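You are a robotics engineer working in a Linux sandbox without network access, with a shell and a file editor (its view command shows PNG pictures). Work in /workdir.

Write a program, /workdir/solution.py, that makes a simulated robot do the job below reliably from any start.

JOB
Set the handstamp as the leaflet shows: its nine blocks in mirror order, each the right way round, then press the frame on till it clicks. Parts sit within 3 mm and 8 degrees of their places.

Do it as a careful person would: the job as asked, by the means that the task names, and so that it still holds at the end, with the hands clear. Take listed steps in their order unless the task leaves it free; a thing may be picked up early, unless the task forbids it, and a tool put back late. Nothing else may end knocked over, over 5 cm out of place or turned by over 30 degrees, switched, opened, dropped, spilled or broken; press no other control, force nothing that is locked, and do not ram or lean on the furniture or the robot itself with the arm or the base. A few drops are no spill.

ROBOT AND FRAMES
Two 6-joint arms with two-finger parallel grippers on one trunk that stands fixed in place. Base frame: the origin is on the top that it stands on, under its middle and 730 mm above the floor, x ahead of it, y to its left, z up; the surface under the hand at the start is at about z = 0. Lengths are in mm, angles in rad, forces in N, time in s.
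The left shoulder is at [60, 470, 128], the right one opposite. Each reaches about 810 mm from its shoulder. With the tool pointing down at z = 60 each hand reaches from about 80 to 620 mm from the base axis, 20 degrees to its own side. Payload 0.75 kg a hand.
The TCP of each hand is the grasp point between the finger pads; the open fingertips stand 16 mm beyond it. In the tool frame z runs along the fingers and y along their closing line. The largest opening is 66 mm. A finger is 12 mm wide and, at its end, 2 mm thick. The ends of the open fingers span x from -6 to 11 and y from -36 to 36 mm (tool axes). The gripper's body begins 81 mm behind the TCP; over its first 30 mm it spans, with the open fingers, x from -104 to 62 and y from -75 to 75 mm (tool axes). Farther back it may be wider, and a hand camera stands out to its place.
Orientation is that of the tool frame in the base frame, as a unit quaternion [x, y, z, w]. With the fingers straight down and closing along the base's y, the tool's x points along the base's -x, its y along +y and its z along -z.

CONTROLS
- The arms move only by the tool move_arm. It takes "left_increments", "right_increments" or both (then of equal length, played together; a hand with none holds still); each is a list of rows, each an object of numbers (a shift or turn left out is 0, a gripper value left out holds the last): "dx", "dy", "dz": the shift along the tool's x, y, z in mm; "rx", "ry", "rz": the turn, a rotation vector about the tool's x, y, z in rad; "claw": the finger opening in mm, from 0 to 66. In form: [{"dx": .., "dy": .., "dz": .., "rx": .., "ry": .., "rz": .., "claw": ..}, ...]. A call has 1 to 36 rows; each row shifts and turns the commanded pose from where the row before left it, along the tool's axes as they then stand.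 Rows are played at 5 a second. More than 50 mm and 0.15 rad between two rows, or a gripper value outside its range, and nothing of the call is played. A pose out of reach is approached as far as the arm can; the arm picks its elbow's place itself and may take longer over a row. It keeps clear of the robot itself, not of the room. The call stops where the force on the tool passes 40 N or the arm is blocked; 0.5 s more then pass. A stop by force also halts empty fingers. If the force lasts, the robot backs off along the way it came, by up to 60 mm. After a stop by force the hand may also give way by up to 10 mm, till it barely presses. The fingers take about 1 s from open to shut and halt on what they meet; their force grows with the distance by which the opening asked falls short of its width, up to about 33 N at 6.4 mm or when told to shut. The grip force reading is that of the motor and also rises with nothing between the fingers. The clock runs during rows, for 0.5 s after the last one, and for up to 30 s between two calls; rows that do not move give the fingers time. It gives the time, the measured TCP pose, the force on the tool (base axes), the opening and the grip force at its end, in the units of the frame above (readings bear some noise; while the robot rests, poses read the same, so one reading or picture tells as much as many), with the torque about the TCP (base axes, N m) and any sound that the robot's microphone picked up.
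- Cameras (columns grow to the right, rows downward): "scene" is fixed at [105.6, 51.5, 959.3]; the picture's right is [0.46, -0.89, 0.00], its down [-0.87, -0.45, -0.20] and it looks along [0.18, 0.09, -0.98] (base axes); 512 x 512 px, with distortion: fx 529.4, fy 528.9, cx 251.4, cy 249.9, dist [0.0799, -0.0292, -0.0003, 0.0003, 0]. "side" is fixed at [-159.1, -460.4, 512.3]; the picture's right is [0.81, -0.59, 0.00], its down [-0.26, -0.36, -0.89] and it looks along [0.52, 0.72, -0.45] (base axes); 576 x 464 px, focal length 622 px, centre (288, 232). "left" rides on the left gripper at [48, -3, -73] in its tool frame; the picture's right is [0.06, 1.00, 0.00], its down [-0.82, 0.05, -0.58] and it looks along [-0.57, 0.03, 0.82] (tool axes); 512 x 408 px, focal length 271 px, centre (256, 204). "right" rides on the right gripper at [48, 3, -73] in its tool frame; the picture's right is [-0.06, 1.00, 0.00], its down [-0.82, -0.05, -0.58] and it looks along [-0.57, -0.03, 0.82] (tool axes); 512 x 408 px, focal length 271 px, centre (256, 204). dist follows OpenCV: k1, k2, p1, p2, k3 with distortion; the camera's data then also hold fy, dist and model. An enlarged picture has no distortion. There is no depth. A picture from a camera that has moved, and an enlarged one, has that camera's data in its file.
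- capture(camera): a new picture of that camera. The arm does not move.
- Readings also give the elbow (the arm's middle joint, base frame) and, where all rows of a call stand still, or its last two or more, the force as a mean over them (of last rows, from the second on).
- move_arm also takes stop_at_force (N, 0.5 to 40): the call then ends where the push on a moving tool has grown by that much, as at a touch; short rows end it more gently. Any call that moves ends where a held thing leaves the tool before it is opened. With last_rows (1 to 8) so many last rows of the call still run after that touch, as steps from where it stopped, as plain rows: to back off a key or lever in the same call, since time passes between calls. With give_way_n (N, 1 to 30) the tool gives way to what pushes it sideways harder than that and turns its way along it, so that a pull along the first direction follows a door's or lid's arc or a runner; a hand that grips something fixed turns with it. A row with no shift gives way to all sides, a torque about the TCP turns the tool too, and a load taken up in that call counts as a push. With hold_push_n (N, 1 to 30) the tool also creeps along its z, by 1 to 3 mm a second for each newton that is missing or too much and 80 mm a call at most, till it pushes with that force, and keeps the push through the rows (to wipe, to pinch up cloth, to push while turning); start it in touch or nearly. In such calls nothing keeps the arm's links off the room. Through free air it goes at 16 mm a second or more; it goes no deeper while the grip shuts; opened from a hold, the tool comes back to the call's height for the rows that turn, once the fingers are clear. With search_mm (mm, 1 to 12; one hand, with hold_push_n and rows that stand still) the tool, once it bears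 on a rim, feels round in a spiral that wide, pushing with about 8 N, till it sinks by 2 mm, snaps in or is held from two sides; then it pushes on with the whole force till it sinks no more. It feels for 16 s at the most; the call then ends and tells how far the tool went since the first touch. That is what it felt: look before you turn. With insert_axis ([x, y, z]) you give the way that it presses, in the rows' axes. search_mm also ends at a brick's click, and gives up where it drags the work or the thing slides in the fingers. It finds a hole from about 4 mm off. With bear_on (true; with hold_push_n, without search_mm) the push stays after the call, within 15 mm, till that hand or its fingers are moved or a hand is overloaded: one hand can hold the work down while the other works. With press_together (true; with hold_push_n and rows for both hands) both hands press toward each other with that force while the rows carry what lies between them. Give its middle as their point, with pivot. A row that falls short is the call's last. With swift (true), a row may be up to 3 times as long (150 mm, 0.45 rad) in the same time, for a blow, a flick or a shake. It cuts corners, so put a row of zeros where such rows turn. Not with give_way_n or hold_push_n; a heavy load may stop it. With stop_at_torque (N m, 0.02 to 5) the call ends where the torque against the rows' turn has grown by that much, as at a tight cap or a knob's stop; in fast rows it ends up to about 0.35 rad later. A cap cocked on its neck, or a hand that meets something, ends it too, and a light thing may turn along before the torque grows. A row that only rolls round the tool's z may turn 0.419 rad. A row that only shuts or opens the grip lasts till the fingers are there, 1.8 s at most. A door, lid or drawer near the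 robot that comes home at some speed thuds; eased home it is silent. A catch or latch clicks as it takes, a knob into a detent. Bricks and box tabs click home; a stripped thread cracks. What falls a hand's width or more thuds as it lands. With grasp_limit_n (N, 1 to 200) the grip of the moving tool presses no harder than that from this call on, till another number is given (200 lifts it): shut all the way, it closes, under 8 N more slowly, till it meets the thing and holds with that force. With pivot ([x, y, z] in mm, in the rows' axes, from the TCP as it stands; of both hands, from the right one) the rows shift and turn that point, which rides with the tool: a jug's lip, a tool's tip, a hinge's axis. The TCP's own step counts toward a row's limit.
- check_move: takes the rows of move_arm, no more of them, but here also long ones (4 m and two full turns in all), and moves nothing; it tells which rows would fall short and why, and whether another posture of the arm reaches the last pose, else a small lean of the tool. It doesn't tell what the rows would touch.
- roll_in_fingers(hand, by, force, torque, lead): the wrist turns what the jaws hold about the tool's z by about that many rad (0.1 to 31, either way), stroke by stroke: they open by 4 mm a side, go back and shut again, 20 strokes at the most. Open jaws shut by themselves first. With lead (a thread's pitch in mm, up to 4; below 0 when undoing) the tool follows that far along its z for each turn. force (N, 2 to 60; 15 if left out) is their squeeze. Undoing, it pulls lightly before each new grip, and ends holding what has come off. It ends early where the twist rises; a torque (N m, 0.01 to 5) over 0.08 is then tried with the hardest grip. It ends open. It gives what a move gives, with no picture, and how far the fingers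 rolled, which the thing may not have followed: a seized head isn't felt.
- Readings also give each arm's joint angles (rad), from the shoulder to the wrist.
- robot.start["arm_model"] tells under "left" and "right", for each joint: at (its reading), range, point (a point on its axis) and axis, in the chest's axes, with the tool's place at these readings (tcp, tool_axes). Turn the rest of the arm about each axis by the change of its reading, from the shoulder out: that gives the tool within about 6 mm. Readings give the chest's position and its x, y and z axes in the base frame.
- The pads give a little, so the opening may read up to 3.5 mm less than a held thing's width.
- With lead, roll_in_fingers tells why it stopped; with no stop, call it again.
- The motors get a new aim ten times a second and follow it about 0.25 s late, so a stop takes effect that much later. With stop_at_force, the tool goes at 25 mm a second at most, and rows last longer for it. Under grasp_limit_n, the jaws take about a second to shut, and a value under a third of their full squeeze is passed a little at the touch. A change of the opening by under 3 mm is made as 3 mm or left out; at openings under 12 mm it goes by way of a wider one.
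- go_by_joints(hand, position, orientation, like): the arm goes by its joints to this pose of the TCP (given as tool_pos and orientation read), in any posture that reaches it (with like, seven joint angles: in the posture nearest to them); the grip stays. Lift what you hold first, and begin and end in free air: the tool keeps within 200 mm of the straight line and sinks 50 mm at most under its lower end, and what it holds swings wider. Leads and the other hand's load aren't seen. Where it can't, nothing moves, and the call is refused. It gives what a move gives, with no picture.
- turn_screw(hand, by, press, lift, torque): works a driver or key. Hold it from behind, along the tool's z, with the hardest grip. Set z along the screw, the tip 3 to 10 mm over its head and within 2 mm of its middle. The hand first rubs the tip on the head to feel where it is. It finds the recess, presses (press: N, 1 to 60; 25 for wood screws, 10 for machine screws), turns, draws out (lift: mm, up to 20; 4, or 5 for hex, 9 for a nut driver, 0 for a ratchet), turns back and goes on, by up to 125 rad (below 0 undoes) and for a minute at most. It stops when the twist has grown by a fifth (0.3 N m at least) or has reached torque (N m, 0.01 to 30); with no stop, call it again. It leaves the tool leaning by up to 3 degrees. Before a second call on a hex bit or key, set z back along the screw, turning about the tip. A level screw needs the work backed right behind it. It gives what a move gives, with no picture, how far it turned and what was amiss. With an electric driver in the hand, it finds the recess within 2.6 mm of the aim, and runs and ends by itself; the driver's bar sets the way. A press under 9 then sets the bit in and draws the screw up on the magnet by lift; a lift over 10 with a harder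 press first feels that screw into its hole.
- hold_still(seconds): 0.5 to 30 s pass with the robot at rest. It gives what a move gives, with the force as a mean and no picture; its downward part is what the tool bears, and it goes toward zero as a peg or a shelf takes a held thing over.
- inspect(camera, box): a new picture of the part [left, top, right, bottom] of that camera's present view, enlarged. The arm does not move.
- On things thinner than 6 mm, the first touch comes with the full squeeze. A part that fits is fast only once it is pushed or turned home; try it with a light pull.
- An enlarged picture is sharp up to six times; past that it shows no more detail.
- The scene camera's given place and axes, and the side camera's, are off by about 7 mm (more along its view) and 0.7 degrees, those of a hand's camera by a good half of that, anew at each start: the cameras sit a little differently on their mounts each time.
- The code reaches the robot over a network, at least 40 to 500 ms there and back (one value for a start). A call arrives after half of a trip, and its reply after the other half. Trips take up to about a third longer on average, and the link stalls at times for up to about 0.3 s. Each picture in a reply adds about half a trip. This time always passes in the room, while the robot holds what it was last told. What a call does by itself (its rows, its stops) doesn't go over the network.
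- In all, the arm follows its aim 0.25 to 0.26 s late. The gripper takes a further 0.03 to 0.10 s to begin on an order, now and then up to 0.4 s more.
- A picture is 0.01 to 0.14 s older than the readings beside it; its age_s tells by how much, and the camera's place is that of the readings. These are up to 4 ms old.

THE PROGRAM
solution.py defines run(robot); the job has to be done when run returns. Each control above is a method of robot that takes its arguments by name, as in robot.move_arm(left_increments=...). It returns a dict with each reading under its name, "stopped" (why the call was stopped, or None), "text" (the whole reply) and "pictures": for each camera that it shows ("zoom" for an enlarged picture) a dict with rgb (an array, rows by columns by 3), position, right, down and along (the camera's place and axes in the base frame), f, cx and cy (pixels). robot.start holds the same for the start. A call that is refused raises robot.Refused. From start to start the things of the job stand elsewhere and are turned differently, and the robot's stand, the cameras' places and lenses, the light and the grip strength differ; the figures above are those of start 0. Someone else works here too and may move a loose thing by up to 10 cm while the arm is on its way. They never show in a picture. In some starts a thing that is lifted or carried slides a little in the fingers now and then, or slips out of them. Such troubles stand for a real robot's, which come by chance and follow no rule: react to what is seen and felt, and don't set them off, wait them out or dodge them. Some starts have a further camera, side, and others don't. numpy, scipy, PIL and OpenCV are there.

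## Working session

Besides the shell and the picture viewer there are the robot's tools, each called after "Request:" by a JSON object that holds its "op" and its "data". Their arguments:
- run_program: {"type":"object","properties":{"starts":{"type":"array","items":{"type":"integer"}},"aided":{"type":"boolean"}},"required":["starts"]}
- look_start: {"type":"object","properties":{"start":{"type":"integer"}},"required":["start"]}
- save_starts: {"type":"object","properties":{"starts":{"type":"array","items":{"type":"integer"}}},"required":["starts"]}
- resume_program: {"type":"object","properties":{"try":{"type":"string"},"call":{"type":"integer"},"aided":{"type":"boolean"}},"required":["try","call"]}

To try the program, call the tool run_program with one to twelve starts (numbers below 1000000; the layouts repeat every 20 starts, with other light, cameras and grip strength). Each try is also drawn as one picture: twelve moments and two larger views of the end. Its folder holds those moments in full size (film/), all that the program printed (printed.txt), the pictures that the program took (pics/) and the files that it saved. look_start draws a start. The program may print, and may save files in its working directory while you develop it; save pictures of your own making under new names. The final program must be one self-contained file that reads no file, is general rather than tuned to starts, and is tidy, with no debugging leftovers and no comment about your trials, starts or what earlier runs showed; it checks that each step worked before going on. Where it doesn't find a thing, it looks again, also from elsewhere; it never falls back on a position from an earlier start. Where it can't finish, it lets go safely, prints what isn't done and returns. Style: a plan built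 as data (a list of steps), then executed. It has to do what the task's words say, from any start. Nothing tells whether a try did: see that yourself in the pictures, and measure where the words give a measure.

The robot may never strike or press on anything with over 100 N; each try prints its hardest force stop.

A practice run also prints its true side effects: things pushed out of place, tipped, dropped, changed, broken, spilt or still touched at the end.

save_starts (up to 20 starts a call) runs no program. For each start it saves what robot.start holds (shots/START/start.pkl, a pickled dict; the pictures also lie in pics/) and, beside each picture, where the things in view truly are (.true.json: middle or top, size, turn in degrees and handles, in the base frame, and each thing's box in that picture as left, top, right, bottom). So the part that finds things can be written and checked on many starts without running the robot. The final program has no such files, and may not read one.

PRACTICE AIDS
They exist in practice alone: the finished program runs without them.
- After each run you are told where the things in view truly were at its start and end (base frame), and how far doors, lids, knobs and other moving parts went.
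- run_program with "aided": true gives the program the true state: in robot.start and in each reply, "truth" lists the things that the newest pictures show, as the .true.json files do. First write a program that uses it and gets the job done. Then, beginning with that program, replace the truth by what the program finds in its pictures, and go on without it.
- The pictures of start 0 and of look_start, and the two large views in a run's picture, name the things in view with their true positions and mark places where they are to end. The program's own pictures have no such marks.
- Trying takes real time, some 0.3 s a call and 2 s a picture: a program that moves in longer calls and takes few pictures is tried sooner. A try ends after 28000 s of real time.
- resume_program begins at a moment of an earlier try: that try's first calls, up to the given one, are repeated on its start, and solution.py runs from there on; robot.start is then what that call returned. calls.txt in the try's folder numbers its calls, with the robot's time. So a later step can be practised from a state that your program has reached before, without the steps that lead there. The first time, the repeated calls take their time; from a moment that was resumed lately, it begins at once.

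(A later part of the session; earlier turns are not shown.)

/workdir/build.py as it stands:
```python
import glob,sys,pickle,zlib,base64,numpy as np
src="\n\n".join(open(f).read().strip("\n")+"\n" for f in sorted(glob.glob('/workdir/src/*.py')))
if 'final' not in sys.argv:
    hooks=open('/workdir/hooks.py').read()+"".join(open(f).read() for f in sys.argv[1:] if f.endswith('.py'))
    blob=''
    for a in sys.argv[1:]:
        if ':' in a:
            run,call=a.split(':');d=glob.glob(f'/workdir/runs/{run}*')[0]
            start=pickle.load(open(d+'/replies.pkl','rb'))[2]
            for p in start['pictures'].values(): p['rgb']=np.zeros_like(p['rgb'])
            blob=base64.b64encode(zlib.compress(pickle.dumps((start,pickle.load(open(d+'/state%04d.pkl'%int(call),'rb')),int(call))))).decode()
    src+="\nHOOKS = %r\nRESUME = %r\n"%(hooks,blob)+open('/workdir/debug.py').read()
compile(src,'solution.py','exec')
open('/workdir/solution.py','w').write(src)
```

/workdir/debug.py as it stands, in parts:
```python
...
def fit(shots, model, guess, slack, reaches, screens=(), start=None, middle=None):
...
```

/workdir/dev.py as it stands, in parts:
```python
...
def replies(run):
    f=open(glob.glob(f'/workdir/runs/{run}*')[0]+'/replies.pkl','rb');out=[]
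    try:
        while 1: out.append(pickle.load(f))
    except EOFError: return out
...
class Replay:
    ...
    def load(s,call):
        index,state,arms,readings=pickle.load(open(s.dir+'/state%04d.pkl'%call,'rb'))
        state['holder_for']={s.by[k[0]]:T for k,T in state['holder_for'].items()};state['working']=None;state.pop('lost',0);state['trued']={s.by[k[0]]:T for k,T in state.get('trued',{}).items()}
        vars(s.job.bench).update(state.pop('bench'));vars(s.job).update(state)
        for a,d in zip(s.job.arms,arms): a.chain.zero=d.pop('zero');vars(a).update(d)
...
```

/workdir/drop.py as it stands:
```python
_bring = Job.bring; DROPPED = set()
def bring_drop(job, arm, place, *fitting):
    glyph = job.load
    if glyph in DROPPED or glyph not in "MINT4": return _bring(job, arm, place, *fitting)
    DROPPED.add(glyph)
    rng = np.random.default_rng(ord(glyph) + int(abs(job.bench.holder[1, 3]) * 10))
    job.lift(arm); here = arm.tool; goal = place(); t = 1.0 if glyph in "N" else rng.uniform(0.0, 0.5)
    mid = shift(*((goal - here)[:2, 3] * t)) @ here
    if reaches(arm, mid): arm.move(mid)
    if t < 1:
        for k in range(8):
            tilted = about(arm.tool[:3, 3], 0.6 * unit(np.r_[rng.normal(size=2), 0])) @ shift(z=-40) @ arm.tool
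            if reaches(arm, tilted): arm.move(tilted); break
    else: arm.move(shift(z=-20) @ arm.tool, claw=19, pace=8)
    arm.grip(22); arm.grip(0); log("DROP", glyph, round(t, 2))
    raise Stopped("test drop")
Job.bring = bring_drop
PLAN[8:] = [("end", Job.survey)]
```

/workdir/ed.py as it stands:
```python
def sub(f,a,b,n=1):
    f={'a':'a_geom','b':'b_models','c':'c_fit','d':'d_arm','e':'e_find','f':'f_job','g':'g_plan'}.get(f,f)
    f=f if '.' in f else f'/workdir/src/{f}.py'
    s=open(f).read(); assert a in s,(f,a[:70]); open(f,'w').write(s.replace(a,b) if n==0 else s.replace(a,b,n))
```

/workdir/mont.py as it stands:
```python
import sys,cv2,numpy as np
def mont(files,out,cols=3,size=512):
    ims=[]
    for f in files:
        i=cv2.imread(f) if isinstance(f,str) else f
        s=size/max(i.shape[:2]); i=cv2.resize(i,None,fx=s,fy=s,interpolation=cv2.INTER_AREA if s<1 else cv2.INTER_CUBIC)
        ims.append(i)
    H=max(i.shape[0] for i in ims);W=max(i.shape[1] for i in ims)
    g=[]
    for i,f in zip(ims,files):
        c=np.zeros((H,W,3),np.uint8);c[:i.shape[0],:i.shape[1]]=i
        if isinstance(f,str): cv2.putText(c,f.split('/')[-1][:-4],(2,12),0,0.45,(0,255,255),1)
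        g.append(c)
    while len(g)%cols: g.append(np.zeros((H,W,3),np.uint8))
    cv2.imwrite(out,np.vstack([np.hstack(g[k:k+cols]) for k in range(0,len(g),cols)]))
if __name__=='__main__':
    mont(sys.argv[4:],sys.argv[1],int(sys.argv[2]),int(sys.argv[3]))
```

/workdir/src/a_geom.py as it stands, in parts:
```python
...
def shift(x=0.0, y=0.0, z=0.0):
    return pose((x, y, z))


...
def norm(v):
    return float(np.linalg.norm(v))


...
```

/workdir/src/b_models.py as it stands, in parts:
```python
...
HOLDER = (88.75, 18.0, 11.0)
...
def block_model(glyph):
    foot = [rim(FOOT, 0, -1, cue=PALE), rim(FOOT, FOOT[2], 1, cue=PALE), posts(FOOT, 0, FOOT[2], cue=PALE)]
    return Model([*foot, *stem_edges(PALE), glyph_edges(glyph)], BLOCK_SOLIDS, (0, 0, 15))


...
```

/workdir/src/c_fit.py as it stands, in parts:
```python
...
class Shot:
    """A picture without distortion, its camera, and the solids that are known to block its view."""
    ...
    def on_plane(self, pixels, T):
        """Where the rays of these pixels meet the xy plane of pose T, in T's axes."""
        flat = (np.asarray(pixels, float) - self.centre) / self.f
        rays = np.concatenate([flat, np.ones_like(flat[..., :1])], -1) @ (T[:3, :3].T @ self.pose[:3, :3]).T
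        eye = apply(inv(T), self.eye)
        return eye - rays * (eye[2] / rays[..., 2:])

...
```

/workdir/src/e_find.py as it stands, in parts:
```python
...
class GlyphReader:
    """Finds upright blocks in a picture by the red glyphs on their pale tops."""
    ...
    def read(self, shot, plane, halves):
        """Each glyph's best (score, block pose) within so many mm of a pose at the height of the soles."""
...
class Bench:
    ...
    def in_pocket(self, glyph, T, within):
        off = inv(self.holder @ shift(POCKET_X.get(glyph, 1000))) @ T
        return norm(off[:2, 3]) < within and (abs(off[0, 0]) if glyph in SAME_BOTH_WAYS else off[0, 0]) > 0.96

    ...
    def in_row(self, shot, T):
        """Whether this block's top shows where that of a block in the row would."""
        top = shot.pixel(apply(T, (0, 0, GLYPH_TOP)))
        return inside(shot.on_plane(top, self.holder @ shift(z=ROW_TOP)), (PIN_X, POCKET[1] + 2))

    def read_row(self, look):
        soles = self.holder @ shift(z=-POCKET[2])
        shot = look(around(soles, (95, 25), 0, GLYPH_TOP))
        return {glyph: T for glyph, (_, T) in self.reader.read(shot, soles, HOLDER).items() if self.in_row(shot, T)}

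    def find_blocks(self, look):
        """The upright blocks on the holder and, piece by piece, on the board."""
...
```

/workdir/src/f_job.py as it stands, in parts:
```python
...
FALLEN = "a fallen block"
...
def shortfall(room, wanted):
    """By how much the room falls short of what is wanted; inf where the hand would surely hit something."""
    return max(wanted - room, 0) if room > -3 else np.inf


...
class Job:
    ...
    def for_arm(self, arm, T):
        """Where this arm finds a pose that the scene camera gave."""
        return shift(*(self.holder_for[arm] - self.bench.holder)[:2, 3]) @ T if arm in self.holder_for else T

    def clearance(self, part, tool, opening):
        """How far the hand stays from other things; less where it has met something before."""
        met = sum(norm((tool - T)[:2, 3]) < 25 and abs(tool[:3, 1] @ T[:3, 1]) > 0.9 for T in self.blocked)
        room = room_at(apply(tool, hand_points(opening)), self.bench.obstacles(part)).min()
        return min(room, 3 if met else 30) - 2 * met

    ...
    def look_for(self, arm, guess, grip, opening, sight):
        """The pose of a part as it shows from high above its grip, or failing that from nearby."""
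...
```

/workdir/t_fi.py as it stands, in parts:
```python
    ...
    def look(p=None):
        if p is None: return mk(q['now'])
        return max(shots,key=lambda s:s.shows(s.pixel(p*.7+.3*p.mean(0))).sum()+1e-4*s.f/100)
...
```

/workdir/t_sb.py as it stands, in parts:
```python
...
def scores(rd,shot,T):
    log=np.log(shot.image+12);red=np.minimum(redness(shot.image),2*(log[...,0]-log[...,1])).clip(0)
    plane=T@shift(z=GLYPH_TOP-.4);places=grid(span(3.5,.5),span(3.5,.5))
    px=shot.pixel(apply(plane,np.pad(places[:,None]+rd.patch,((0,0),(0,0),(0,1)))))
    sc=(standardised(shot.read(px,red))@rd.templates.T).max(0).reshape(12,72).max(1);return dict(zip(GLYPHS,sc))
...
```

```bash
cd /workdir && cat dev.py && cat t_scene.py && ls runs | tail -40 && grep -h "take_stock" runs/030_start100/log.txt runs/030_start107/log.txt | cut -c1-260
```

```text
import glob,pickle,json,sys,os
for f in sorted(glob.glob('/workdir/src/*.py')): exec(compile(open(f).read(),f,'exec'))
from mont import mont
np.set_printoptions(precision=2,suppress=True,linewidth=200)
def draw(shot,model,T,screens=(),im=None,col=(0,255,0),gain=1.0):
    im=np.clip(shot.image*gain,0,255).astype(np.uint8)[...,::-1].copy() if im is None else im
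    for u in edges_in_view(shot,model,T,screens)[1]: cv2.circle(im,tuple(int(v) for v in (u-.5)*16),12,col,-1,cv2.LINE_AA,4)
    return im
def label(im,t,y=20): cv2.putText(im,t,(4,y),0,0.55,(0,255,255),1,cv2.LINE_AA); return im
def tool_of(r,side): return pose(r[side+'_tool_pos'],Rotation.from_quat(r[side+'_orientation']).as_matrix())
NAMES={'letter m block':'M','letter i block':'I','letter n block':'N','letter t block':'T','figure four block':'4','figure seven block':'7','figure two block':'2','figure three block':'3','figure eight block':'8','letter k block':'K','letter a block':'A','figure six block':'6'}
def replies(run):
    f=open(glob.glob(f'/workdir/runs/{run}*')[0]+'/replies.pkl','rb');out=[]
    try:
        while 1: out.append(pickle.load(f))
    except EOFError: return out
class Fake:
    def __init__(s,start): s.start=start
def joint_log(run,side,a,b):
    R=replies(run);L=Link(Fake(R[0][2]));arm=Arm(L,side);cmd=None
    for i,(n,kw,r) in enumerate(R[1:],1):
        if 'clock' in r: L.readings=r
        if n=='go_by_joints' and kw['hand']==side: cmd=pose(kw['position'],Rotation.from_quat(kw['orientation']).as_matrix())
        if n=='move_arm' and side+'_increments' in kw:
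            for w in kw[side+'_increments']: cmd=cmd@pose([w.get(k,0) for k in('dx','dy','dz')],rot([w.get(k,0) for k in('rx','ry','rz')]))
            if a<=i<=b:
                q=arm.joints;c=arm.given.inverse(cmd,q);print(i,r['clock'],len(kw[side+'_increments']),'q',(q*1000).round(1),'c-q',((c-q)*1000).round(1),np.array(r[side+'_tool_pos']))
class Replay:
    def __init__(s,run,state=None):
        s.dir=glob.glob(f'/workdir/runs/{run}*')[0];s.R=replies(run)
        calls=sorted(int(f[-8:-4]) for f in glob.glob(s.dir+'/state*.pkl'));s.first=calls[0]
        s.job=Job(Fake(s.R[0][2]));s.by={a.side[0]:a for a in s.job.arms}
        if state is not None: s.load(state)
    def load(s,call):
        index,state,arms,readings=pickle.load(open(s.dir+'/state%04d.pkl'%call,'rb'))
        state['holder_for']={s.by[k[0]]:T for k,T in state['holder_for'].items()};state['working']=None;state.pop('lost',0);state['trued']={s.by[k[0]]:T for k,T in state.get('trued',{}).items()}
        vars(s.job.bench).update(state.pop('bench'));vars(s.job).update(state)
        for a,d in zip(s.job.arms,arms): a.chain.zero=d.pop('zero');vars(a).update(d)
    def shot(s,call):
        i=call-s.first;n,kw,r=s.R[i]
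        s.job.link.readings=next(x[2] for x in s.R[i::-1] if 'clock' in x[2])
        sh=Shot(r['pictures']['zoom']);arm=s.by.get(kw['camera'][0]) if kw['camera'] in('left','right') else None
        if arm: sh.pose=arm.tool@arm.mount
        return sh,arm
def p6(T): return np.r_[T[:3,3],np.degrees(rotvec(T))]
from dev import *
rd=GlyphReader()
def on_level(shot,T,z):
    return shift(*shot.on_plane(shot.pixel(T[:3,3]),shift(z=z))[:2],z)@spin(yaw_of(T))
def hm(cue,filled=()):
    m=holder_model(filled);n=len(holder_outline(ANY)[0]);m.edges['cue'][:n]=cue
    return m
for d in sorted(glob.glob('runs/019*')+glob.glob('runs/020*')+glob.glob('runs/021*')):
    f=open(d+'/replies.pkl','rb');R=[pickle.load(f) for _ in range(22)]
    tr={NAMES.get(t['name'],t['name']):t for t in R[0][2]['truth']}
    S=[Shot(r['pictures']['zoom']) for n,kw,r in R if n=='inspect' and kw['camera']=='scene']
    h=tr['type holder']['centre'];true=shift(h[0],h[1],60)@spin(-np.pi/2)
    P,E_=[],[]
    for s in S[2:12]:
        c=s.on_plane(s.size/2,shift(z=35))
        for g,(sc,T) in rd.read(s,shift(c[0],c[1],10),(90,90)).items():
            if g in tr and norm(T[:2,3]-tr[g]['centre'][:2])<40: P.append([1,*(np.array(tr[g]['centre'][:2])-h[:2])]);E_.append(T[:2,3]-tr[g]['centre'][:2])
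    P=np.array(P);A=np.linalg.lstsq(np.vstack([P,np.diag([0,30,30])]),np.vstack([E_,np.zeros((3,2))]),rcond=None)[0]
    guess=holder_candidates(S[0])[0];guess=guess if guess[0,1]>0 else guess@spin(np.pi)
    out=[]
    for cue in (ANY,PALE):
        m=hm(cue);s=S[1]
        rough=sweep(s,m,guess,grid(span(8,1),span(5,1),(-20,0,20)),span(.04,.02))
        F=fit([s],m,rough,(4,4,15,.01,.01,.04),(2,1.2,.8))
        out.append('%.2f z%3.0f old %s new %s'%(F.found,F.pose[2,3],(F.pose[:2,3]-h[:2]-A[0]).round(1),(on_level(s,F.pose,60)[:2,3]-h[:2]-A[0]).round(1)))
    m=Model(holder_outline(PALE)[:1]);rough=sweep(s,m,guess,grid(span(8,1),span(5,1),(-20,0,20)),span(.04,.02));F=fit([s],m,rough,(4,4,15,.01,.01,.04),(2,1.2,.8))
    out.append('%.2f z%3.0f %s'%(F.found,F.pose[2,3],(on_level(s,F.pose,60)[:2,3]-h[:2]-A[0]).round(1)))
    col=lambda T,ys:np.median(np.log(S[0].flatten(T@shift(z=-50),span(300,10),ys)[0]+12).reshape(-1,3),0)
    mid=col(guess,span(45,5));diffs=[norm(col(T,np.arange(75,166,10))-mid) for T in (guess,guess@spin(np.pi))]
    print(d[5:],A[0].round(),' | '.join(out),np.round(diffs,2),flush=True)
024_start118
024_start119
024_start129
024_start130
024_start131
024_start135
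025_start104
025_start109
025_start117
025_start130
026_start109
026_start130
027_start140
027_start141
027_start142
027_start143
027_start144
027_start145
027_start146
027_start147
027_start148
027_start149
027_start150
027_start151
028_start100
028_start101
028_start102
028_start105
029_start100
029_start101
029_start105
029_start107
029_start112
029_start116
030_start100
030_start103
030_start105
030_start107
030_start112
030_start116
  11.9 c23   take_stock H [279.14  90.25 -89.64] seated  | A[262, 353, -75] 2[343, 326, 40] T[263, 297, -100] 3[340, 245, -55] 7[263, 242, -85] M[393, 280, 5] I[331, -3, -75] 8[265, -117, -85] 4[331, -116, -80] N[284, -57, 5] K[331, -172, -95] 6[265, -172, -80
  91.2 c79   take_stock H [279.11  90.23 -89.64] seated  | A[262, 353, -75] 2[343, 326, 40] T[263, 297, -100] 3[340, 245, -55] 7[263, 242, -85] I[331, -3, -75] 4[331, -116, -80] 8[265, -117, -85] N[284, -57, 5] K[331, -172, -95] 6[265, -172, -80] | F [430.58  
 214.3 c156   take_stock H [279.14  90.25 -89.63] seated  | A[262, 353, -75] 2[343, 326, 40] T[263, 297, -100] 3[340, 245, -55] 7[263, 242, -85] M[420, 284, -90] I[331, -3, -75] 8[265, -117, -85] 4[331, -116, -80] N[284, -57, 5] K[331, -172, -95] 6[265, -172, 
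 314.1 c222   take_stock H [279.14  90.25 -89.63] seated M | A[262, 353, -75] 2[343, 326, 40] T[263, 297, -100] 3[340, 245, -55] 7[263, 242, -85] 4[331, -116, -80] 8[265, -117, -85] N[284, -57, 5] K[331, -172, -95] 6[265, -172, -80] | F [430.59  35.64  65.93] 
 446.4 c305   take_stock H [279.14  90.25 -89.63] seated M | A[262, 353, -75] 2[343, 326, 40] T[263, 297, -100] 3[340, 245, -55] 7[263, 242, -85] I[418, 284, -90] 4[331, -116, -80] 8[265, -117, -85] N[284, -57, 5] K[331, -172, -95] 6[265, -172, -80] | F [430.6
 549.3 c378   take_stock H [279.14  90.25 -89.63] seated MI | A[262, 353, -75] 2[343, 326, 40] T[263, 297, -100] 3[340, 245, -55] 7[263, 242, -85] 8[265, -117, -85] 4[331, -116, -80] N[285, -57, 15] K[331, -172, -95] 6[265, -172, -80] | F [430.6   35.63  65.94
 651.2 c450   take_stock H [279.14  90.25 -89.63] seated MIN | A[262, 353, -75] 2[343, 326, 40] T[384, 298, -55] 3[340, 245, -55] 7[263, 242, -85] 4[331, -116, -80] 8[265, -117, -85] K[331, -172, -95] 6[265, -172, -80] | F [430.59  35.61  65.95] nd_frame:0.94/
 674.4 c475   take_stock H [279.14  90.25 -89.63] seated MIN | A[262, 353, -75] 2[343, 326, 40] T[384, 298, -55] 3[340, 245, -55] 7[264, 242, -85] 4[331, -116, -80] 8[265, -117, -85] K[331, -172, -95] 6[265, -172, -80] | F [430.63  35.62  65.94] nd_frame:0.94/
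 690.1 c498   take_stock H [279.14  90.25 -89.63] seated MIN | A[263, 353, -75] 2[343, 326, 40] T[384, 298, -55] 3[340, 245, -55] 7[263, 242, -85] 8[265, -117, -85] 4[331, -116, -80] K[331, -172, -95] 6[265, -172, -85] | F [430.63  35.62  65.95] nd_frame:0.94/
 705.8 c521   take_stock H [279.14  90.25 -89.63] seated MIN | A[263, 353, -75] 2[343, 326, 40] T[384, 298, -55] 3[340, 245, -55] 7[263, 242, -85] 4[331, -116, -80] 8[265, -117, -85] K[331, -172, -95] 6[265, -172, -80] | F [430.62  35.61  65.94] nd_frame:0.95/
  13.1 c23   take_stock H [229.76 -10.39 -89.92] seated  | A[215, 248, -75] 2[267, 338, -55] T[215, 193, -100] 3[281, 124, -10] 7[243, 141, 0] M[314, 172, 110] 4[280, -214, -80] 8[244, -223, -60] N[215, -159, 75] I[280, -160, 0] K[280, -269, -95] 6[215, -269, 
 133.2 c85   take_stock H [229.77 -10.4  -89.92] seated  | A[215, 248, -75] 2[267, 338, -55] T[215, 193, -100] 3[281, 124, -10] 7[243, 141, 0] 4[280, -214, -80] 8[244, -223, -60] N[215, -159, 75] I[280, -160, 0] K[280, -269, -95] 6[215, -269, -85] | F [345.4  
 259.8 c150   take_stock H [229.77 -10.41 -89.92] seated  | A[215, 248, -75] 2[267, 338, -55] T[215, 193, -100] 3[281, 124, -10] 7[243, 141, 0] M[332, 188, -180] 4[280, -214, -80] 8[244, -223, -60] N[215, -159, 75] I[280, -160, 0] K[280, -269, -95] 6[215, -269
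 386.7 c222   take_stock H [229.77 -10.41 -89.92] seated M | A[215, 248, -75] 2[267, 338, -55] T[215, 193, -100] 3[281, 124, -10] 7[243, 141, 0] 8[244, -223, -60] 4[280, -214, -80] N[215, -159, 75] I[334, -199, -35] K[280, -269, -95] 6[215, -269, -85] | F [345
 425.3 c253   take_stock H [229.77 -10.41 -89.92] seated M | A[215, 248, -75] 2[267, 338, -55] T[215, 193, -100] 3[281, 124, -10] 7[243, 141, 0] 4[280, -214, -80] 8[244, -223, -60] N[215, -159, 75] I[334, -199, -35] K[280, -269, -95] 6[215, -269, -85] | F [345
 446.6 c278   take_stock H [229.77 -10.41 -89.92] seated M | A[215, 248, -75] 2[267, 338, -55] T[215, 193, -100] 3[281, 124, -10] 7[243, 141, 0] 8[244, -223, -60] 4[280, -214, -80] N[215, -159, 80] I[334, -199, -35] 6[215, -269, -85] K[280, -269, -95] | F [345
 468.0 c303   take_stock H [229.77 -10.41 -89.92] seated M | A[215, 248, -75] 2[267, 338, -55] T[215, 193, -100] 3[281, 124, -10] 7[243, 141, 0] 8[244, -223, -60] 4[280, -214, -80] N[215, -159, 75] I[334, -199, -35] K[280, -269, -95] 6[215, -269, -85] | F [345
```

```bash
cd /workdir && cat > t_sc.py <<'EOF'
# reader scores in scene pictures: real upright blocks (runs 024, 027) and the false readings (run 030)
from dev import *
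import multiprocessing as mp
rd=GlyphReader()
def one(d):
    f=open(d+'/replies.pkl','rb');R=[]
    try:
        while 1:
            x=pickle.load(f)
            if x[0]=='inspect' and x[1]['camera']=='scene': R.append((len(R),x))
            else: R.append(None)
    except EOFError: pass
    R=[x for x in R if x];out=[]
    for i,(n,kw,r) in R:
        s=Shot(r['pictures']['zoom'])
        if s.f<1000: continue
        c=s.on_plane(s.size/2,shift(z=35))
        for g,(sc,T) in rd.read(s,shift(c[0],c[1],10),(84,84)).items():
            F=fit([s],block_model(g),T,(3,3,3,0.01,0.01,0.1),(2,1.2,0.8))
            out.append((d[5:],i,g,round(float(sc),2),round(F.found,2),round(F.red,2),T[:2,3].round()))
    return out
ds=sorted(glob.glob('runs/027*'))+['runs/030_start100','runs/030_start105','runs/030_start107','runs/030_start103']
with mp.Pool(4) as p: O=p.map(one,ds)
pickle.dump(O,open('hc/scores.pkl','wb'))
for o in O:
    sc=np.array([x[3] for x in o]);print(o[0][0],len(o),np.percentile(sc,[0,5,50]).round(2),np.percentile([x[4] for x in o],[0,5,50]).round(2))
    seen=set()
    for x in sorted(o,key=lambda x:x[3]):
        k=(x[2],*(x[6]//10))
        if x[3]<0.76 and k not in seen: print('    ',x[1:]);seen.add(k)
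EOF
nproc; time python3 t_sc.py
```

```text
2
027_start140 120 [0.7  0.91 0.95] [0.24 0.61 0.75]
     (8, '7', 0.7, np.float64(0.3), np.float64(0.61), array([230.,  99.]))
     (14, 'T', 0.71, np.float64(0.24), np.float64(0.5), array([231.,  98.]))
     (20, '7', 0.72, np.float64(0.29), np.float64(0.58), array([230., 108.]))
027_start141 115 [0.94 0.94 0.96] [0.28 0.39 0.51]
027_start142 202 [0.69 0.92 0.95] [0.19 0.53 0.75]
     (518, 'I', 0.69, np.float64(0.19), np.float64(0.15), array([455.,  71.]))
     (8, '7', 0.73, np.float64(0.28), np.float64(0.58), array([204.,  59.]))
     (14, '7', 0.73, np.float64(0.25), np.float64(0.6), array([206.,  47.]))
027_start143 156 [0.62 0.77 0.88] [0.15 0.36 0.52]
     (8, 'I', 0.62, np.float64(0.15), np.float64(0.16), array([214., -14.]))
     (12, '4', 0.62, np.float64(0.25), np.float64(0.29), array([301.,  61.]))
     (14, 'I', 0.62, np.float64(0.15), np.float64(0.16), array([214., -24.]))
     (473, '2', 0.72, np.float64(0.45), np.float64(0.57), array([247.,  19.]))
     (480, 'I', 0.74, np.float64(0.39), np.float64(0.24), array([247., -72.]))
027_start144 119 [0.62 0.88 0.92] [0.13 0.42 0.58]
     (14, 'I', 0.62, np.float64(0.19), np.float64(0.21), array([164.,  -8.]))
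     (20, 'I', 0.62, np.float64(0.13), np.float64(0.16), array([164.,   0.]))
027_start145 135 [0.61 0.91 0.95] [0.13 0.35 0.54]
     (12, '4', 0.61, np.float64(0.24), np.float64(0.31), array([289.,  97.]))
     (14, 'I', 0.66, np.float64(0.16), np.float64(0.39), array([216.,  35.]))
     (446, 'I', 0.7, np.float64(0.18), np.float64(0.39), array([216.,  46.]))
027_start146 192 [0.64 0.91 0.94] [0.15 0.62 0.77]
     (580, 'I', 0.64, np.float64(0.15), np.float64(0.16), array([250., -38.]))
027_start147 127 [0.64 0.92 0.95] [0.17 0.34 0.55]
     (389, '7', 0.64, np.float64(0.34), np.float64(0.6), array([232., -90.]))
     (389, 'K', 0.68, np.float64(0.17), np.float64(0.31), array([231., -40.]))
     (389, '4', 0.7, np.float64(0.32), np.float64(0.32), array([230.,   1.]))
     (8, '7', 0.73, np.float64(0.29), np.float64(0.63), array([203., -17.]))
027_start148 132 [0.92 0.94 0.96] [0.29 0.35 0.55]
027_start149 124 [0.64 0.89 0.94] [0.15 0.39 0.58]
     (20, 'I', 0.64, np.float64(0.16), np.float64(0.15), array([202., -18.]))
027_start150 122 [0.67 0.88 0.93] [0.22 0.53 0.72]
     (20, '7', 0.67, np.float64(0.25), np.float64(0.37), array([197., -64.]))
     (14, '7', 0.68, np.float64(0.22), np.float64(0.34), array([200., -65.]))
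027_start151 121 [0.67 0.91 0.95] [0.13 0.59 0.73]
     (14, 'I', 0.67, np.float64(0.13), np.float64(0.21), array([210.,  -5.]))
030_start100 299 [0.68 0.8  0.95] [0.16 0.33 0.78]
     (215, '7', 0.68, np.float64(0.16), np.float64(0.31), array([335.,  47.]))
     (208, '7', 0.7, np.float64(0.34), np.float64(0.39), array([262.,  80.]))
     (220, '7', 0.71, np.float64(0.3), np.float64(0.4), array([262.,  79.]))
     (81, '7', 0.75, np.float64(0.25), np.float64(0.56), array([373., 234.]))
030_start105 293 [0.67 0.7  0.95] [0.17 0.2  0.79]
     (454, 'T', 0.67, np.float64(0.24), np.float64(0.12), array([184.,  16.]))
     (487, '7', 0.67, np.float64(0.2), np.float64(0.39), array([183.,  25.]))
     (15, '7', 0.68, np.float64(0.17), np.float64(0.15), array([183.,  16.]))
     (68, '7', 0.75, np.float64(0.28), np.float64(0.6), array([277., 231.]))
     (70, 'T', 0.75, np.float64(0.34), np.float64(0.64), array([278., 230.]))
     (215, '7', 0.75, np.float64(0.31), np.float64(0.6), array([ 305., -166.]))
     (452, 'T', 0.75, np.float64(0.25), np.float64(0.41), array([232., 226.]))
030_start107 187 [0.69 0.71 0.95] [0.21 0.3  0.78]
     (21, '7', 0.69, np.float64(0.31), np.float64(0.56), array([216., -16.]))
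     (251, '7', 0.69, np.float64(0.34), np.float64(0.61), array([216.,  -7.]))
     (76, 'T', 0.74, np.float64(0.21), np.float64(0.28), array([361., 135.]))
030_start103 200 [0.67 0.7  0.95] [0.16 0.19 0.79]
     (146, '7', 0.67, np.float64(0.28), np.float64(0.56), array([201., -26.]))
     (225, 'T', 0.69, np.float64(0.24), np.float64(0.5), array([200., -28.]))
     (72, '7', 0.7, np.float64(0.28), np.float64(0.63), array([199., -16.]))
     (71, '7', 0.73, np.float64(0.16), np.float64(0.37), array([333., 152.]))
real	2m14.312s
user	4m16.815s
sys	0m8.823s
```

```bash
cd /workdir && cat > t_sc2.py <<'EOF'
from dev import *
O=pickle.load(open('hc/scores.pkl','rb'))
for o in O:
    first={}
    for x in o:
        if x[1]<30 and x[3]>first.get(x[2],(0,))[0]: first[x[2]]=(x[3],x[6])
    lo=sorted((v[0],g) for g,v in first.items())[:3]
    odd={}
    for x in o:
        if x[2] not in first or norm(x[6]-first[x[2]][1])>8:
            k=(x[2],*(x[6]//15*15).astype(int).tolist());odd[k]=max(odd.get(k,0),x[3])
    print(o[0][0],len(first),lo,'| moved/false:',[(k,v) for k,v in odd.items() if 0.74<v<0.9])
EOF
python3 t_sc2.py
```

```text
027_start140 12 [(0.93, 'M'), (0.94, 'A'), (0.95, '3')] | moved/false: []
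027_start141 12 [(0.95, 'A'), (0.96, '7'), (0.96, 'T')] | moved/false: []
027_start142 12 [(0.94, 'K'), (0.96, 'A'), (0.96, 'N')] | moved/false: []
027_start143 12 [(0.88, 'M'), (0.91, '4'), (0.91, 'N')] | moved/false: [(('I', 240, -75), 0.87), (('8', 240, 45), 0.87), (('3', 240, 30), 0.85), (('2', 240, 15), 0.86)]
027_start144 12 [(0.9, 'M'), (0.92, '2'), (0.94, '7')] | moved/false: [(('3', 180, 45), 0.89)]
027_start145 12 [(0.95, '2'), (0.95, 'A'), (0.95, 'M')] | moved/false: []
027_start146 12 [(0.94, '2'), (0.94, '4'), (0.94, '7')] | moved/false: []
027_start147 12 [(0.94, '6'), (0.95, '3'), (0.95, 'K')] | moved/false: []
027_start148 12 [(0.94, '7'), (0.94, '8'), (0.94, 'M')] | moved/false: []
027_start149 12 [(0.92, 'M'), (0.93, '2'), (0.95, '6')] | moved/false: []
027_start150 12 [(0.94, '6'), (0.94, 'M'), (0.94, 'N')] | moved/false: []
027_start151 12 [(0.94, '6'), (0.95, '2'), (0.95, '7')] | moved/false: []
030_start100 12 [(0.95, 'K'), (0.95, 'M'), (0.95, 'N')] | moved/false: [(('7', 375, 225), 0.76), (('7', 360, 225), 0.75), (('T', 375, 285), 0.8)]
030_start105 12 [(0.94, '8'), (0.95, '6'), (0.95, 'K')] | moved/false: [(('7', 270, 225), 0.75), (('T', 270, 225), 0.76), (('7', 300, -180), 0.76), (('T', 225, 225), 0.76)]
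030_start107 12 [(0.95, '6'), (0.95, 'K'), (0.95, 'N')] | moved/false: [(('I', 330, -210), 0.86)]
030_start103 12 [(0.92, '2'), (0.92, 'M'), (0.94, 'K')] | moved/false: [(('I', 270, -135), 0.78)]
```

```bash
cd /workdir && cp -r src src_030 && cat > /tmp/e.py <<'EOF'
from ed import sub
sub('e','''        self.holder, self.frame, self.blocks, self.seated = None, None, {}, set()
''','''        self.holder, self.frame, self.blocks, self.seated = None, None, {}, set()
        self.unconfirmed = []   # where a part seemed to be, but a hand's camera has not found it
''')
sub('e','''        return bool(self.seated) and any(self.in_pocket(glyph, T, 2.5) for glyph, T in self.read_row(look).items())
''','''        return bool(self.seated) and any(self.in_pocket(glyph, T, 2.5) for glyph, (_, T) in self.read_row(look).items())
''')
sub('e','''        self.blocks = self.find_blocks(look)
        self.seated -= {glyph for glyph, T in self.blocks.items() if not self.in_pocket(glyph, T, 6)}
        self.blocks = {glyph: T for glyph, T in self.blocks.items() if glyph not in self.seated}
''','''        found = {glyph: T for glyph, T in self.find_blocks(look).items()
                 if all(norm((T - place)[:2, 3]) > 4 for place in self.unconfirmed)}
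        self.seated -= {glyph for glyph, T in found.items() if not self.in_pocket(glyph, T, 6)}
        self.blocks = {glyph: T for glyph, T in found.items() if glyph not in self.seated}
''')
sub('e','''        return {glyph: T for glyph, (_, T) in self.reader.read(shot, soles, HOLDER).items() if self.in_row(shot, T)}
''','''        found = self.reader.read(shot, soles, HOLDER)
        return {glyph: (score, T) for glyph, (score, T) in found.items() if self.in_row(shot, T)}
''')
sub('e','''        found, half, whole = {}, (84, 76), look()
''','''        found, half, whole = self.read_row(look), (84, 76), look()
''')
sub('e','''                if score > found.get(glyph, (0,))[0] and not self.in_row(shot, T):
                    found[glyph] = (score, T)
        return {**self.read_row(look), **{glyph: T for glyph, (_, T) in found.items()}}
''','''                if score > max(found.get(glyph, (0,))[0], 0.78) and not self.in_row(shot, T):
                    found[glyph] = (score, T)
        return {glyph: T for glyph, (_, T) in found.items()}
''')
sub('f','''        if seen.red < 0.4:
''','''        if seen.red < 0.4 or seen.found < 0.5:
''')
sub('f','''        self.taken_from = guess
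        part = self.look_for(arm, self.for_arm(arm, guess), grip, opening, sight)
''','''        self.taken_from, self.bench.unconfirmed = guess, [guess]
        part = self.look_for(arm, self.for_arm(arm, guess), grip, opening, sight)
        self.bench.unconfirmed = []
''')
sub('f','''            other = fit([shot], model, holder, (4, 4, 4, 0.02, 0.01, 0.03), (2, 1.2, 0.7, 0.5), screens, start, (x, 0, 0))
''','''            other = fit([shot], model, holder, (4, 4, 4, 0.02, 0.01, 0.03), (2, 1.2, 0.7, 0.5),
                        screens, start, (x, 0, 0))
''')
sub('f','''            options.append((cost + 400 * shortfall(self.clearance(FALLEN, block @ grip, opening), 4), arm, grip, opening))
''','''            tight = shortfall(self.clearance(FALLEN, block @ grip, opening), 4)
            options.append((cost + 400 * tight, arm, grip, opening))
''')
EOF
cat ed.py; PYTHONPATH=. python3 /tmp/e.py && awk 'length>120{print FILENAME": "FNR}' src/*.py; python3 build.py drop.py
```

```text
def sub(f,a,b,n=1):
    f={'a':'a_geom','b':'b_models','c':'c_fit','d':'d_arm','e':'e_find','f':'f_job','g':'g_plan'}.get(f,f)
    f=f if '.' in f else f'/workdir/src/{f}.py'
    s=open(f).read(); assert a in s,(f,a[:70]); open(f,'w').write(s.replace(a,b) if n==0 else s.replace(a,b,n))
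```

Request:
{"op": "run_program", "data": {"starts": [100,103,105,107], "aided": true}}

```text
start 100: the program ran to its end; ended at 813 s after 603 calls; force stops 0; side effects: none; picture: runs/031_start100/film.png
truly, at the start (base frame, mm): letter m block middle [384.0, 278.0, 23.0], turned 3.0 degrees; letter i block middle [321.0, -3.0, 23.0], turned -73.0 degrees; letter n block middle [274.0, -56.0, 23.0], turned -176.0 degrees; letter t block middle [255.0, 295.0, 23.0], turned -99.0 degrees; figure four block middle [320.0, -115.0, 23.0], turned -79.0 degrees; figure seven block middle [255.0, 240.0, 23.0], turned -84.0 degrees; figure two block middle [334.0, 323.0, 23.0], turned 41.0 degrees; figure three block middle [331.0, 243.0, 23.0], turned -54.0 degrees; figure eight block middle [255.0, -115.0, 23.0], turned -87.0 degrees; retaining frame middle [420.0, 35.0, 15.0], turned -114.0 degrees; type holder middle [270.0, 90.0, 40.0], turned -90.0 degrees; letter k block middle [320.0, -170.0, 23.0], turned -96.0 degrees; figure six block middle [255.0, -170.0, 23.0], turned -83.0 degrees; type board middle [330.0, 90.0, 27.0], turned -90.0 degrees; letter a block middle [255.0, 350.0, 23.0], turned -76.0 degrees; handstamp leaflet middle [614.0, 106.0, 133.0], turned -93.0 degrees
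truly, at the end (base frame, mm): letter m block middle [270.0, 26.0, 64.0], turned -90.0 degrees; letter i block middle [270.0, 41.0, 64.0], turned 90.0 degrees; letter n block middle [270.0, 55.0, 64.0], turned 90.0 degrees; letter t block middle [187.0, 84.0, 9.0], turned 149.0 degrees; figure four block middle [320.0, -115.0, 23.0], turned -79.0 degrees; figure seven block middle [255.0, 240.0, 23.0], turned -84.0 degrees; figure two block middle [334.0, 323.0, 23.0], turned 41.0 degrees; figure three block middle [331.0, 242.0, 23.0], turned -54.0 degrees; figure eight block middle [255.0, -115.0, 23.0], turned -87.0 degrees; retaining frame middle [420.0, 35.0, 15.0], turned -114.0 degrees; letter a block middle [255.0, 350.0, 23.0], turned -76.0 degrees; letter k block middle [320.0, -170.0, 23.0], turned -96.0 degrees; figure six block middle [255.0, -170.0, 23.0], turned -83.0 degrees; type holder middle [270.0, 90.0, 40.0], turned -90.0 degrees; type board middle [330.0, 90.0, 27.0], turned -90.0 degrees
set block M: test drop
set block M: the fallen block is not where it was
set block I: test drop
set block N: test drop
set block T: test drop
set block T: the part is not where it was
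set block T: the part is not where it was
set block T: the part is not where it was
set block T: the part is not where it was
Not done: set block T; set block 4; end

start 103: the program ran to its end; ended at 1167 s after 762 calls; force stops 0; side effects: none; picture: runs/031_start103/film.png
truly, at the start (base frame, mm): letter m block middle [299.0, 168.0, 23.0], turned -3.0 degrees; letter i block middle [270.0, -160.0, 23.0], turned -178.0 degrees; letter n block middle [209.0, -184.0, 23.0], turned 138.0 degrees; letter t block middle [221.0, 188.0, 23.0], turned -104.0 degrees; figure four block middle [270.0, -215.0, 23.0], turned -79.0 degrees; figure seven block middle [205.0, 140.0, 23.0], turned -84.0 degrees; figure two block middle [280.0, 266.0, 23.0], turned -67.0 degrees; figure three block middle [302.0, 70.0, 23.0], turned -51.0 degrees; figure eight block middle [228.0, -240.0, 23.0], turned -133.0 degrees; retaining frame middle [344.0, -84.0, 15.0], turned -101.0 degrees; letter k block middle [270.0, -270.0, 23.0], turned -96.0 degrees; type holder middle [220.0, -10.0, 40.0], turned -90.0 degrees; figure six block middle [205.0, -270.0, 23.0], turned -83.0 degrees; type board middle [280.0, -10.0, 27.0], turned -90.0 degrees; letter a block middle [205.0, 250.0, 23.0], turned -76.0 degrees; handstamp leaflet middle [560.0, 5.0, 133.0], turned -87.0 degrees
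truly, at the end (base frame, mm): letter m block middle [202.0, -75.0, 64.0], turned -92.0 degrees; letter i block middle [202.0, -59.0, 64.0], turned -92.0 degrees; letter n block middle [213.0, 48.0, 67.0], turned -79.0 degrees; letter t block middle [211.0, 187.0, 23.0], turned -106.0 degrees; figure four block middle [248.0, -217.0, 23.0], turned -81.0 degrees; figure seven block middle [193.0, 140.0, 23.0], turned -86.0 degrees; figure two block middle [273.0, 263.0, 23.0], turned -70.0 degrees; figure three block middle [292.0, 180.0, 23.0], turned 177.0 degrees; figure eight block middle [205.0, -240.0, 23.0], turned -134.0 degrees; retaining frame middle [325.0, -88.0, 15.0], turned -102.0 degrees; letter k block middle [246.0, -272.0, 23.0], turned -98.0 degrees; figure six block middle [181.0, -270.0, 23.0], turned -85.0 degrees; letter a block middle [198.0, 250.0, 23.0], turned -78.0 degrees
set block M: test drop
set block I: test drop
set block I: the right camera does not find the pocket
set block N: test drop
set block N: the fingers missed the part
set block N: the fingers missed the part
set block N: the fingers missed the part
set block N: the fingers do not get down beside the part
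Not done: set block N; set block T; set block 4; end

start 105: the program ran to its end; ended at 1115 s after 746 calls; force stops 0; side effects: none; picture: runs/031_start105/film.png
truly, at the start (base frame, mm): letter m block middle [304.0, 256.0, 23.0], turned 26.0 degrees; letter i block middle [270.0, -110.0, 23.0], turned -178.0 degrees; letter n block middle [224.0, -129.0, 23.0], turned 125.0 degrees; letter t block middle [211.0, 258.0, 23.0], turned -32.0 degrees; figure four block middle [298.0, -168.0, 23.0], turned 55.0 degrees; figure seven block middle [221.0, 187.0, 23.0], turned -57.0 degrees; figure two block middle [294.0, 318.0, 23.0], turned -151.0 degrees; figure three block middle [278.0, 92.0, 23.0], turned 171.0 degrees; figure eight block middle [245.0, -183.0, 23.0], turned 31.0 degrees; retaining frame middle [328.0, -42.0, 15.0], turned 89.0 degrees; type holder middle [220.0, 40.0, 40.0], turned -90.0 degrees; type board middle [280.0, 40.0, 27.0], turned -90.0 degrees; handstamp leaflet middle [530.0, -32.0, 133.0], turned -88.0 degrees; letter k block middle [270.0, -220.0, 23.0], turned -96.0 degrees; letter a block middle [205.0, 300.0, 23.0], turned -76.0 degrees; figure six block middle [205.0, -220.0, 23.0], turned -83.0 degrees
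truly, at the end (base frame, mm): letter m block middle [220.0, -25.0, 64.0], turned -90.0 degrees; letter i block middle [220.0, -10.0, 64.0], turned -91.0 degrees; letter n block middle [220.0, 5.0, 64.0], turned -90.0 degrees; letter t block middle [220.0, 21.0, 64.0], turned -90.0 degrees; figure four block middle [220.0, 44.0, 64.0], turned -90.0 degrees; figure seven block middle [221.0, 187.0, 23.0], turned -57.0 degrees; figure two block middle [294.0, 318.0, 23.0], turned -151.0 degrees; figure three block middle [278.0, 92.0, 23.0], turned 171.0 degrees; figure eight block middle [245.0, -183.0, 23.0], turned 31.0 degrees; retaining frame middle [328.0, -42.0, 15.0], turned 89.0 degrees; letter a block middle [205.0, 300.0, 23.0], turned -76.0 degrees; letter k block middle [270.0, -220.0, 23.0], turned -96.0 degrees; figure six block middle [205.0, -220.0, 23.0], turned -83.0 degrees
set block M: test drop
set block I: test drop
set block N: test drop
set block T: test drop
set block 4: test drop
The stamp is set and its frame has clicked on.

start 107: the program ran to its end; ended at 1245 s after 830 calls; force stops 0; side effects: none; picture: runs/031_start107/film.png
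truly, at the start (base frame, mm): letter m block middle [304.0, 173.0, 23.0], turned 109.0 degrees; letter i block middle [270.0, -160.0, 23.0], turned -178.0 degrees; letter n block middle [205.0, -160.0, 23.0], turned -102.0 degrees; letter t block middle [205.0, 195.0, 23.0], turned -99.0 degrees; figure four block middle [270.0, -215.0, 23.0], turned -79.0 degrees; figure seven block middle [233.0, 142.0, 23.0], turned -1.0 degrees; figure two block middle [257.0, 341.0, 23.0], turned -55.0 degrees; figure three block middle [271.0, 125.0, 23.0], turned -8.0 degrees; figure eight block middle [234.0, -224.0, 23.0], turned -61.0 degrees; retaining frame middle [336.0, -19.0, 15.0], turned -45.0 degrees; type holder middle [220.0, -10.0, 40.0], turned -90.0 degrees; letter k block middle [270.0, -270.0, 23.0], turned -96.0 degrees; type board middle [280.0, -10.0, 27.0], turned -90.0 degrees; figure six block middle [205.0, -270.0, 23.0], turned -83.0 degrees; letter a block middle [205.0, 250.0, 23.0], turned -76.0 degrees; handstamp leaflet middle [554.0, 80.0, 133.0], turned -93.0 degrees
truly, at the end (base frame, mm): letter m block middle [220.0, -74.0, 64.0], turned -90.0 degrees; letter i block middle [220.0, -59.0, 64.0], turned 90.0 degrees; letter n block middle [220.0, -44.0, 64.0], turned -90.0 degrees; letter t block middle [91.0, 186.0, 6.0], turned -47.0 degrees; figure four block middle [270.0, -215.0, 23.0], turned -79.0 degrees; figure seven block middle [233.0, 142.0, 23.0], turned -1.0 degrees; figure two block middle [257.0, 341.0, 23.0], turned -55.0 degrees; figure three block middle [271.0, 125.0, 23.0], turned -8.0 degrees; figure eight block middle [234.0, -224.0, 23.0], turned -61.0 degrees; retaining frame middle [336.0, -19.0, 15.0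], turned -45.0 degrees; letter k block middle [270.0, -270.0, 23.0], turned -96.0 degrees; figure six block middle [205.0, -270.0, 23.0], turned -83.0 degrees; letter a block middle [205.0, 250.0, 23.0], turned -76.0 degrees; tasting tray middle [295.0, 835.0, 14.0], turned -90.0 degrees
set block M: test drop
set block I: test drop
set block I: the part is not where it was
set block N: test drop
set block T: test drop
set block T: block T is not found
set block T: block T is not found
set block T: block T is not found
set block T: block T is not found
Not done: set block T; set block 4; end
```

```bash
cd /workdir && grep -n "DROP\|SETBACK\|TRUTH\|find_fallen\|> pick\|plan_fallen\|> stand\|STOPPED" runs/031_start103/log.txt | cut -c1-170 | tail -70
```

```text
363: 520.0 c326 TRUTH I [ 351. -221.   30.  -36.   87.]
365: 521.7 c327 TRUTH I [ 351. -220.   27.  -36.   87.]
367: 523.3 c328 TRUTH I [ 350. -220.   24.  -36.   87.]
369: 524.9 c329 TRUTH I [ 350. -219.   20.  -35.   87.]
371: 526.5 c330 TRUTH I [ 351. -219.   17.  -34.   87.]
373: 528.1 c331 TRUTH I [ 352. -219.   17.  -41.   87.]
375: 529.7 c332 TRUTH I [ 352. -219.   16.   79.   90.]
377: 532.2 c333 > pick r a fallen block 24 20
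387: 561.2 c349 TRUTH I [ 350. -219.   16.   -9.   90.]
389: 563.6 c350 TRUTH I [ 349. -220.   41.  -13.   90.]
392: 566.4 c351 TRUTH I [ 349. -222.  119.  -27.   90.]
393: 570.4 c352 TRUTH I [ 348. -225.  126.  -88.   15.]
395: 573.4 c353 TRUTH I [ 349. -225.   49.  -88.   14.]
396: 575.2 c354 TRUTH I [ 344. -222.   50.  -88.   14.]
397: 577.2 c355 TRUTH I [ 351. -227.   42.  -88.   14.]
399: 578.8 c356 TRUTH I [ 350. -227.   39.  -88.   14.]
401: 580.4 c357 TRUTH I [ 349. -226.   36.  -88.   14.]
403: 582.0 c358 TRUTH I [ 350. -225.   34.  -88.   14.]
405: 583.6 c359 TRUTH I [ 350. -225.   30.  -88.   14.]
407: 585.2 c360 TRUTH I [ 350. -225.   27.  -88.   14.]
409: 586.9 c361 TRUTH I [ 350. -225.   25.  -88.   14.]
412: 590.1 c363 TRUTH I [ 351. -221.   23.  -89.    0.]
416: 604.2 c384 > pick r I 22.8 20
430: 641.7 c401 SETBACK sight_pocket the right camera does not find the pocket t_pocket:1.00/1.00/62 t_pocket:0.40/0.00/104 t_pocket:0.18/0.00/47 t_pocket:0.15/0.00/35 t_
466: 723.0 c453 > pick l I 22.8 20
506: 777.2 c488 > pick r N 22.8 20
525: 826.1 c512 DROP N 1.0
526: 826.1 c512 SETBACK seat_block test drop 
534: 835.6 c529 > find_fallen
535: 835.6 c552   find_fallen [191.02 -85.3   60.     0.     0.    -1.74] 
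536: 835.6 c552 > stand_up
537: 835.6 c552   plan_fallen right [ -2.5   0.    3.5   0.    0.  -90. ] 
539: 835.6 c552 > pick r a fallen block 34 20
551: 904.6 c571 TRUTH M [199. -75.  64. -92.   2.]
552: 904.6 c571 TRUTH I [200. -59.  64. -92.   2.]
553: 904.6 c571 TRUTH N [ 211.   48.   67. -141.   90.]
554: 904.6 c571 TRUTH type holder [202. -10.  40. -92.   0.]
556: 906.2 c572 TRUTH M [200. -75.  64. -92.   0.]
557: 906.2 c572 TRUTH I [200. -59.  64. -94.   0.]
558: 906.2 c572 TRUTH N [211.  48.  67. -79.  90.]
560: 908.6 c573 SETBACK pick the fingers missed the part 
568: 920.5 c591 > find_fallen
569: 920.5 c615   find_fallen [189.51 -84.49  60.     0.     0.    -1.73] 
570: 920.5 c615 > stand_up
571: 920.5 c615   plan_fallen right [ -2.5   0.    3.5   0.    0.  -90. ] 
573: 920.5 c615 > pick r a fallen block 34 20
589: 999.3 c640 TRUTH N [ 211.   48.   67. -147.   90.]
591:1000.9 c641 TRUTH N [211.  48.  67. -80.  90.]
593:1003.3 c642 SETBACK pick the fingers missed the part 
601:1015.2 c660 > find_fallen
602:1015.2 c684   find_fallen [195.58 -72.4   60.     0.     0.   178.75] 
603:1015.2 c684 > stand_up
604:1015.2 c684   plan_fallen right [-2.5  0.   3.5  0.   0.  90. ] 
606:1015.2 c684 > pick r a fallen block 34 20
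616:1081.2 c700 TRUTH M [202. -75.  64. -92.   0.]
617:1081.2 c700 TRUTH I [202. -60.  64. -92.   0.]
618:1081.2 c700 TRUTH N [ 213.   48.   67. -106.   90.]
619:1081.2 c700 TRUTH type holder [204. -10.  40. -92.   0.]
621:1082.8 c701 TRUTH N [213.  48.  67. -79.  90.]
623:1085.2 c702 SETBACK pick the fingers missed the part 
631:1097.1 c720 > find_fallen
632:1097.1 c743   find_fallen [191.24 -84.73  60.     0.     0.    -0.95] 
633:1097.1 c743 > stand_up
634:1097.1 c743   plan_fallen right [-2.5  0.   3.5  0.   0.  90. ] 
636:1097.1 c743 > pick r a fallen block 34 20
639:1144.1 c749 TRUTH N [213.  48.  67. -87.  90.]
641:1144.1 c750 TRUTH N [213.  48.  67. -80.  90.]
649:1159.4 c760 TRUTH N [213.  48.  67. -18.  90.]
651:1159.4 c760 SETBACK pick the fingers do not get down beside the part 
653:1162.0 c761 TRUTH N [213.  48.  67. -79.  90.]
```

```bash
cd /workdir && grep -n "DROP\|SETBACK\|find_fallen\|> pick\|plan_fallen\|> stand\|STOPPED\|search" runs/031_start100/log.txt | cut -c1-170 | tail -32
```

```text
388: 693.2 c491 > stand_up
389: 693.2 c491 > pick l a fallen block 24 20
390: 715.3 c493 SETBACK sight_fallen the fallen block is not where it was 
391: 717.8 c495 SETBACK sight_fallen the fallen block is not where it was 
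392: 720.1 c497 SETBACK sight_fallen the fallen block is not where it was 
393: 720.1 c497 SETBACK pick the part is not where it was 
402: 723.4 c513 > find_fallen
403: 723.4 c526   find_fallen [348.93 461.41  10.     0.     0.   175.74] 
404: 723.4 c526 > stand_up
405: 723.4 c526   plan_fallen left [  1.5   0.    3.5   0.    0.  180. ] 
407: 723.4 c526 > pick l a fallen block 24 20
408: 746.3 c528 SETBACK sight_fallen the fallen block is not where it was 
409: 748.3 c530 SETBACK sight_fallen the fallen block is not where it was 
410: 750.4 c532 SETBACK sight_fallen the fallen block is not where it was 
411: 750.4 c532 SETBACK pick the part is not where it was 
420: 753.2 c548 > find_fallen
421: 753.2 c561   find_fallen [332.78 372.01  10.     0.     0.    -0.19] 
422: 753.2 c561 > stand_up
423: 753.2 c561 > pick l a fallen block 24 20
424: 775.7 c563 SETBACK sight_fallen the fallen block is not where it was 
425: 778.1 c565 SETBACK sight_fallen the fallen block is not where it was 
426: 780.4 c567 SETBACK sight_fallen the fallen block is not where it was 
427: 780.4 c567 SETBACK pick the part is not where it was 
436: 783.6 c583 > find_fallen
437: 783.6 c596   find_fallen [343.21 373.    10.     0.     0.    -0.32] 
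438: 783.6 c596 > stand_up
439: 783.6 c596   plan_fallen left [1.5 0.  3.5 0.  0.  0. ] 
441: 783.6 c596 > pick l a fallen block 24 20
442: 805.7 c598 SETBACK sight_fallen the fallen block is not where it was 
443: 807.8 c600 SETBACK sight_fallen the fallen block is not where it was 
444: 809.8 c602 SETBACK sight_fallen the fallen block is not where it was 
445: 809.8 c602 SETBACK pick the part is not where it was 
```

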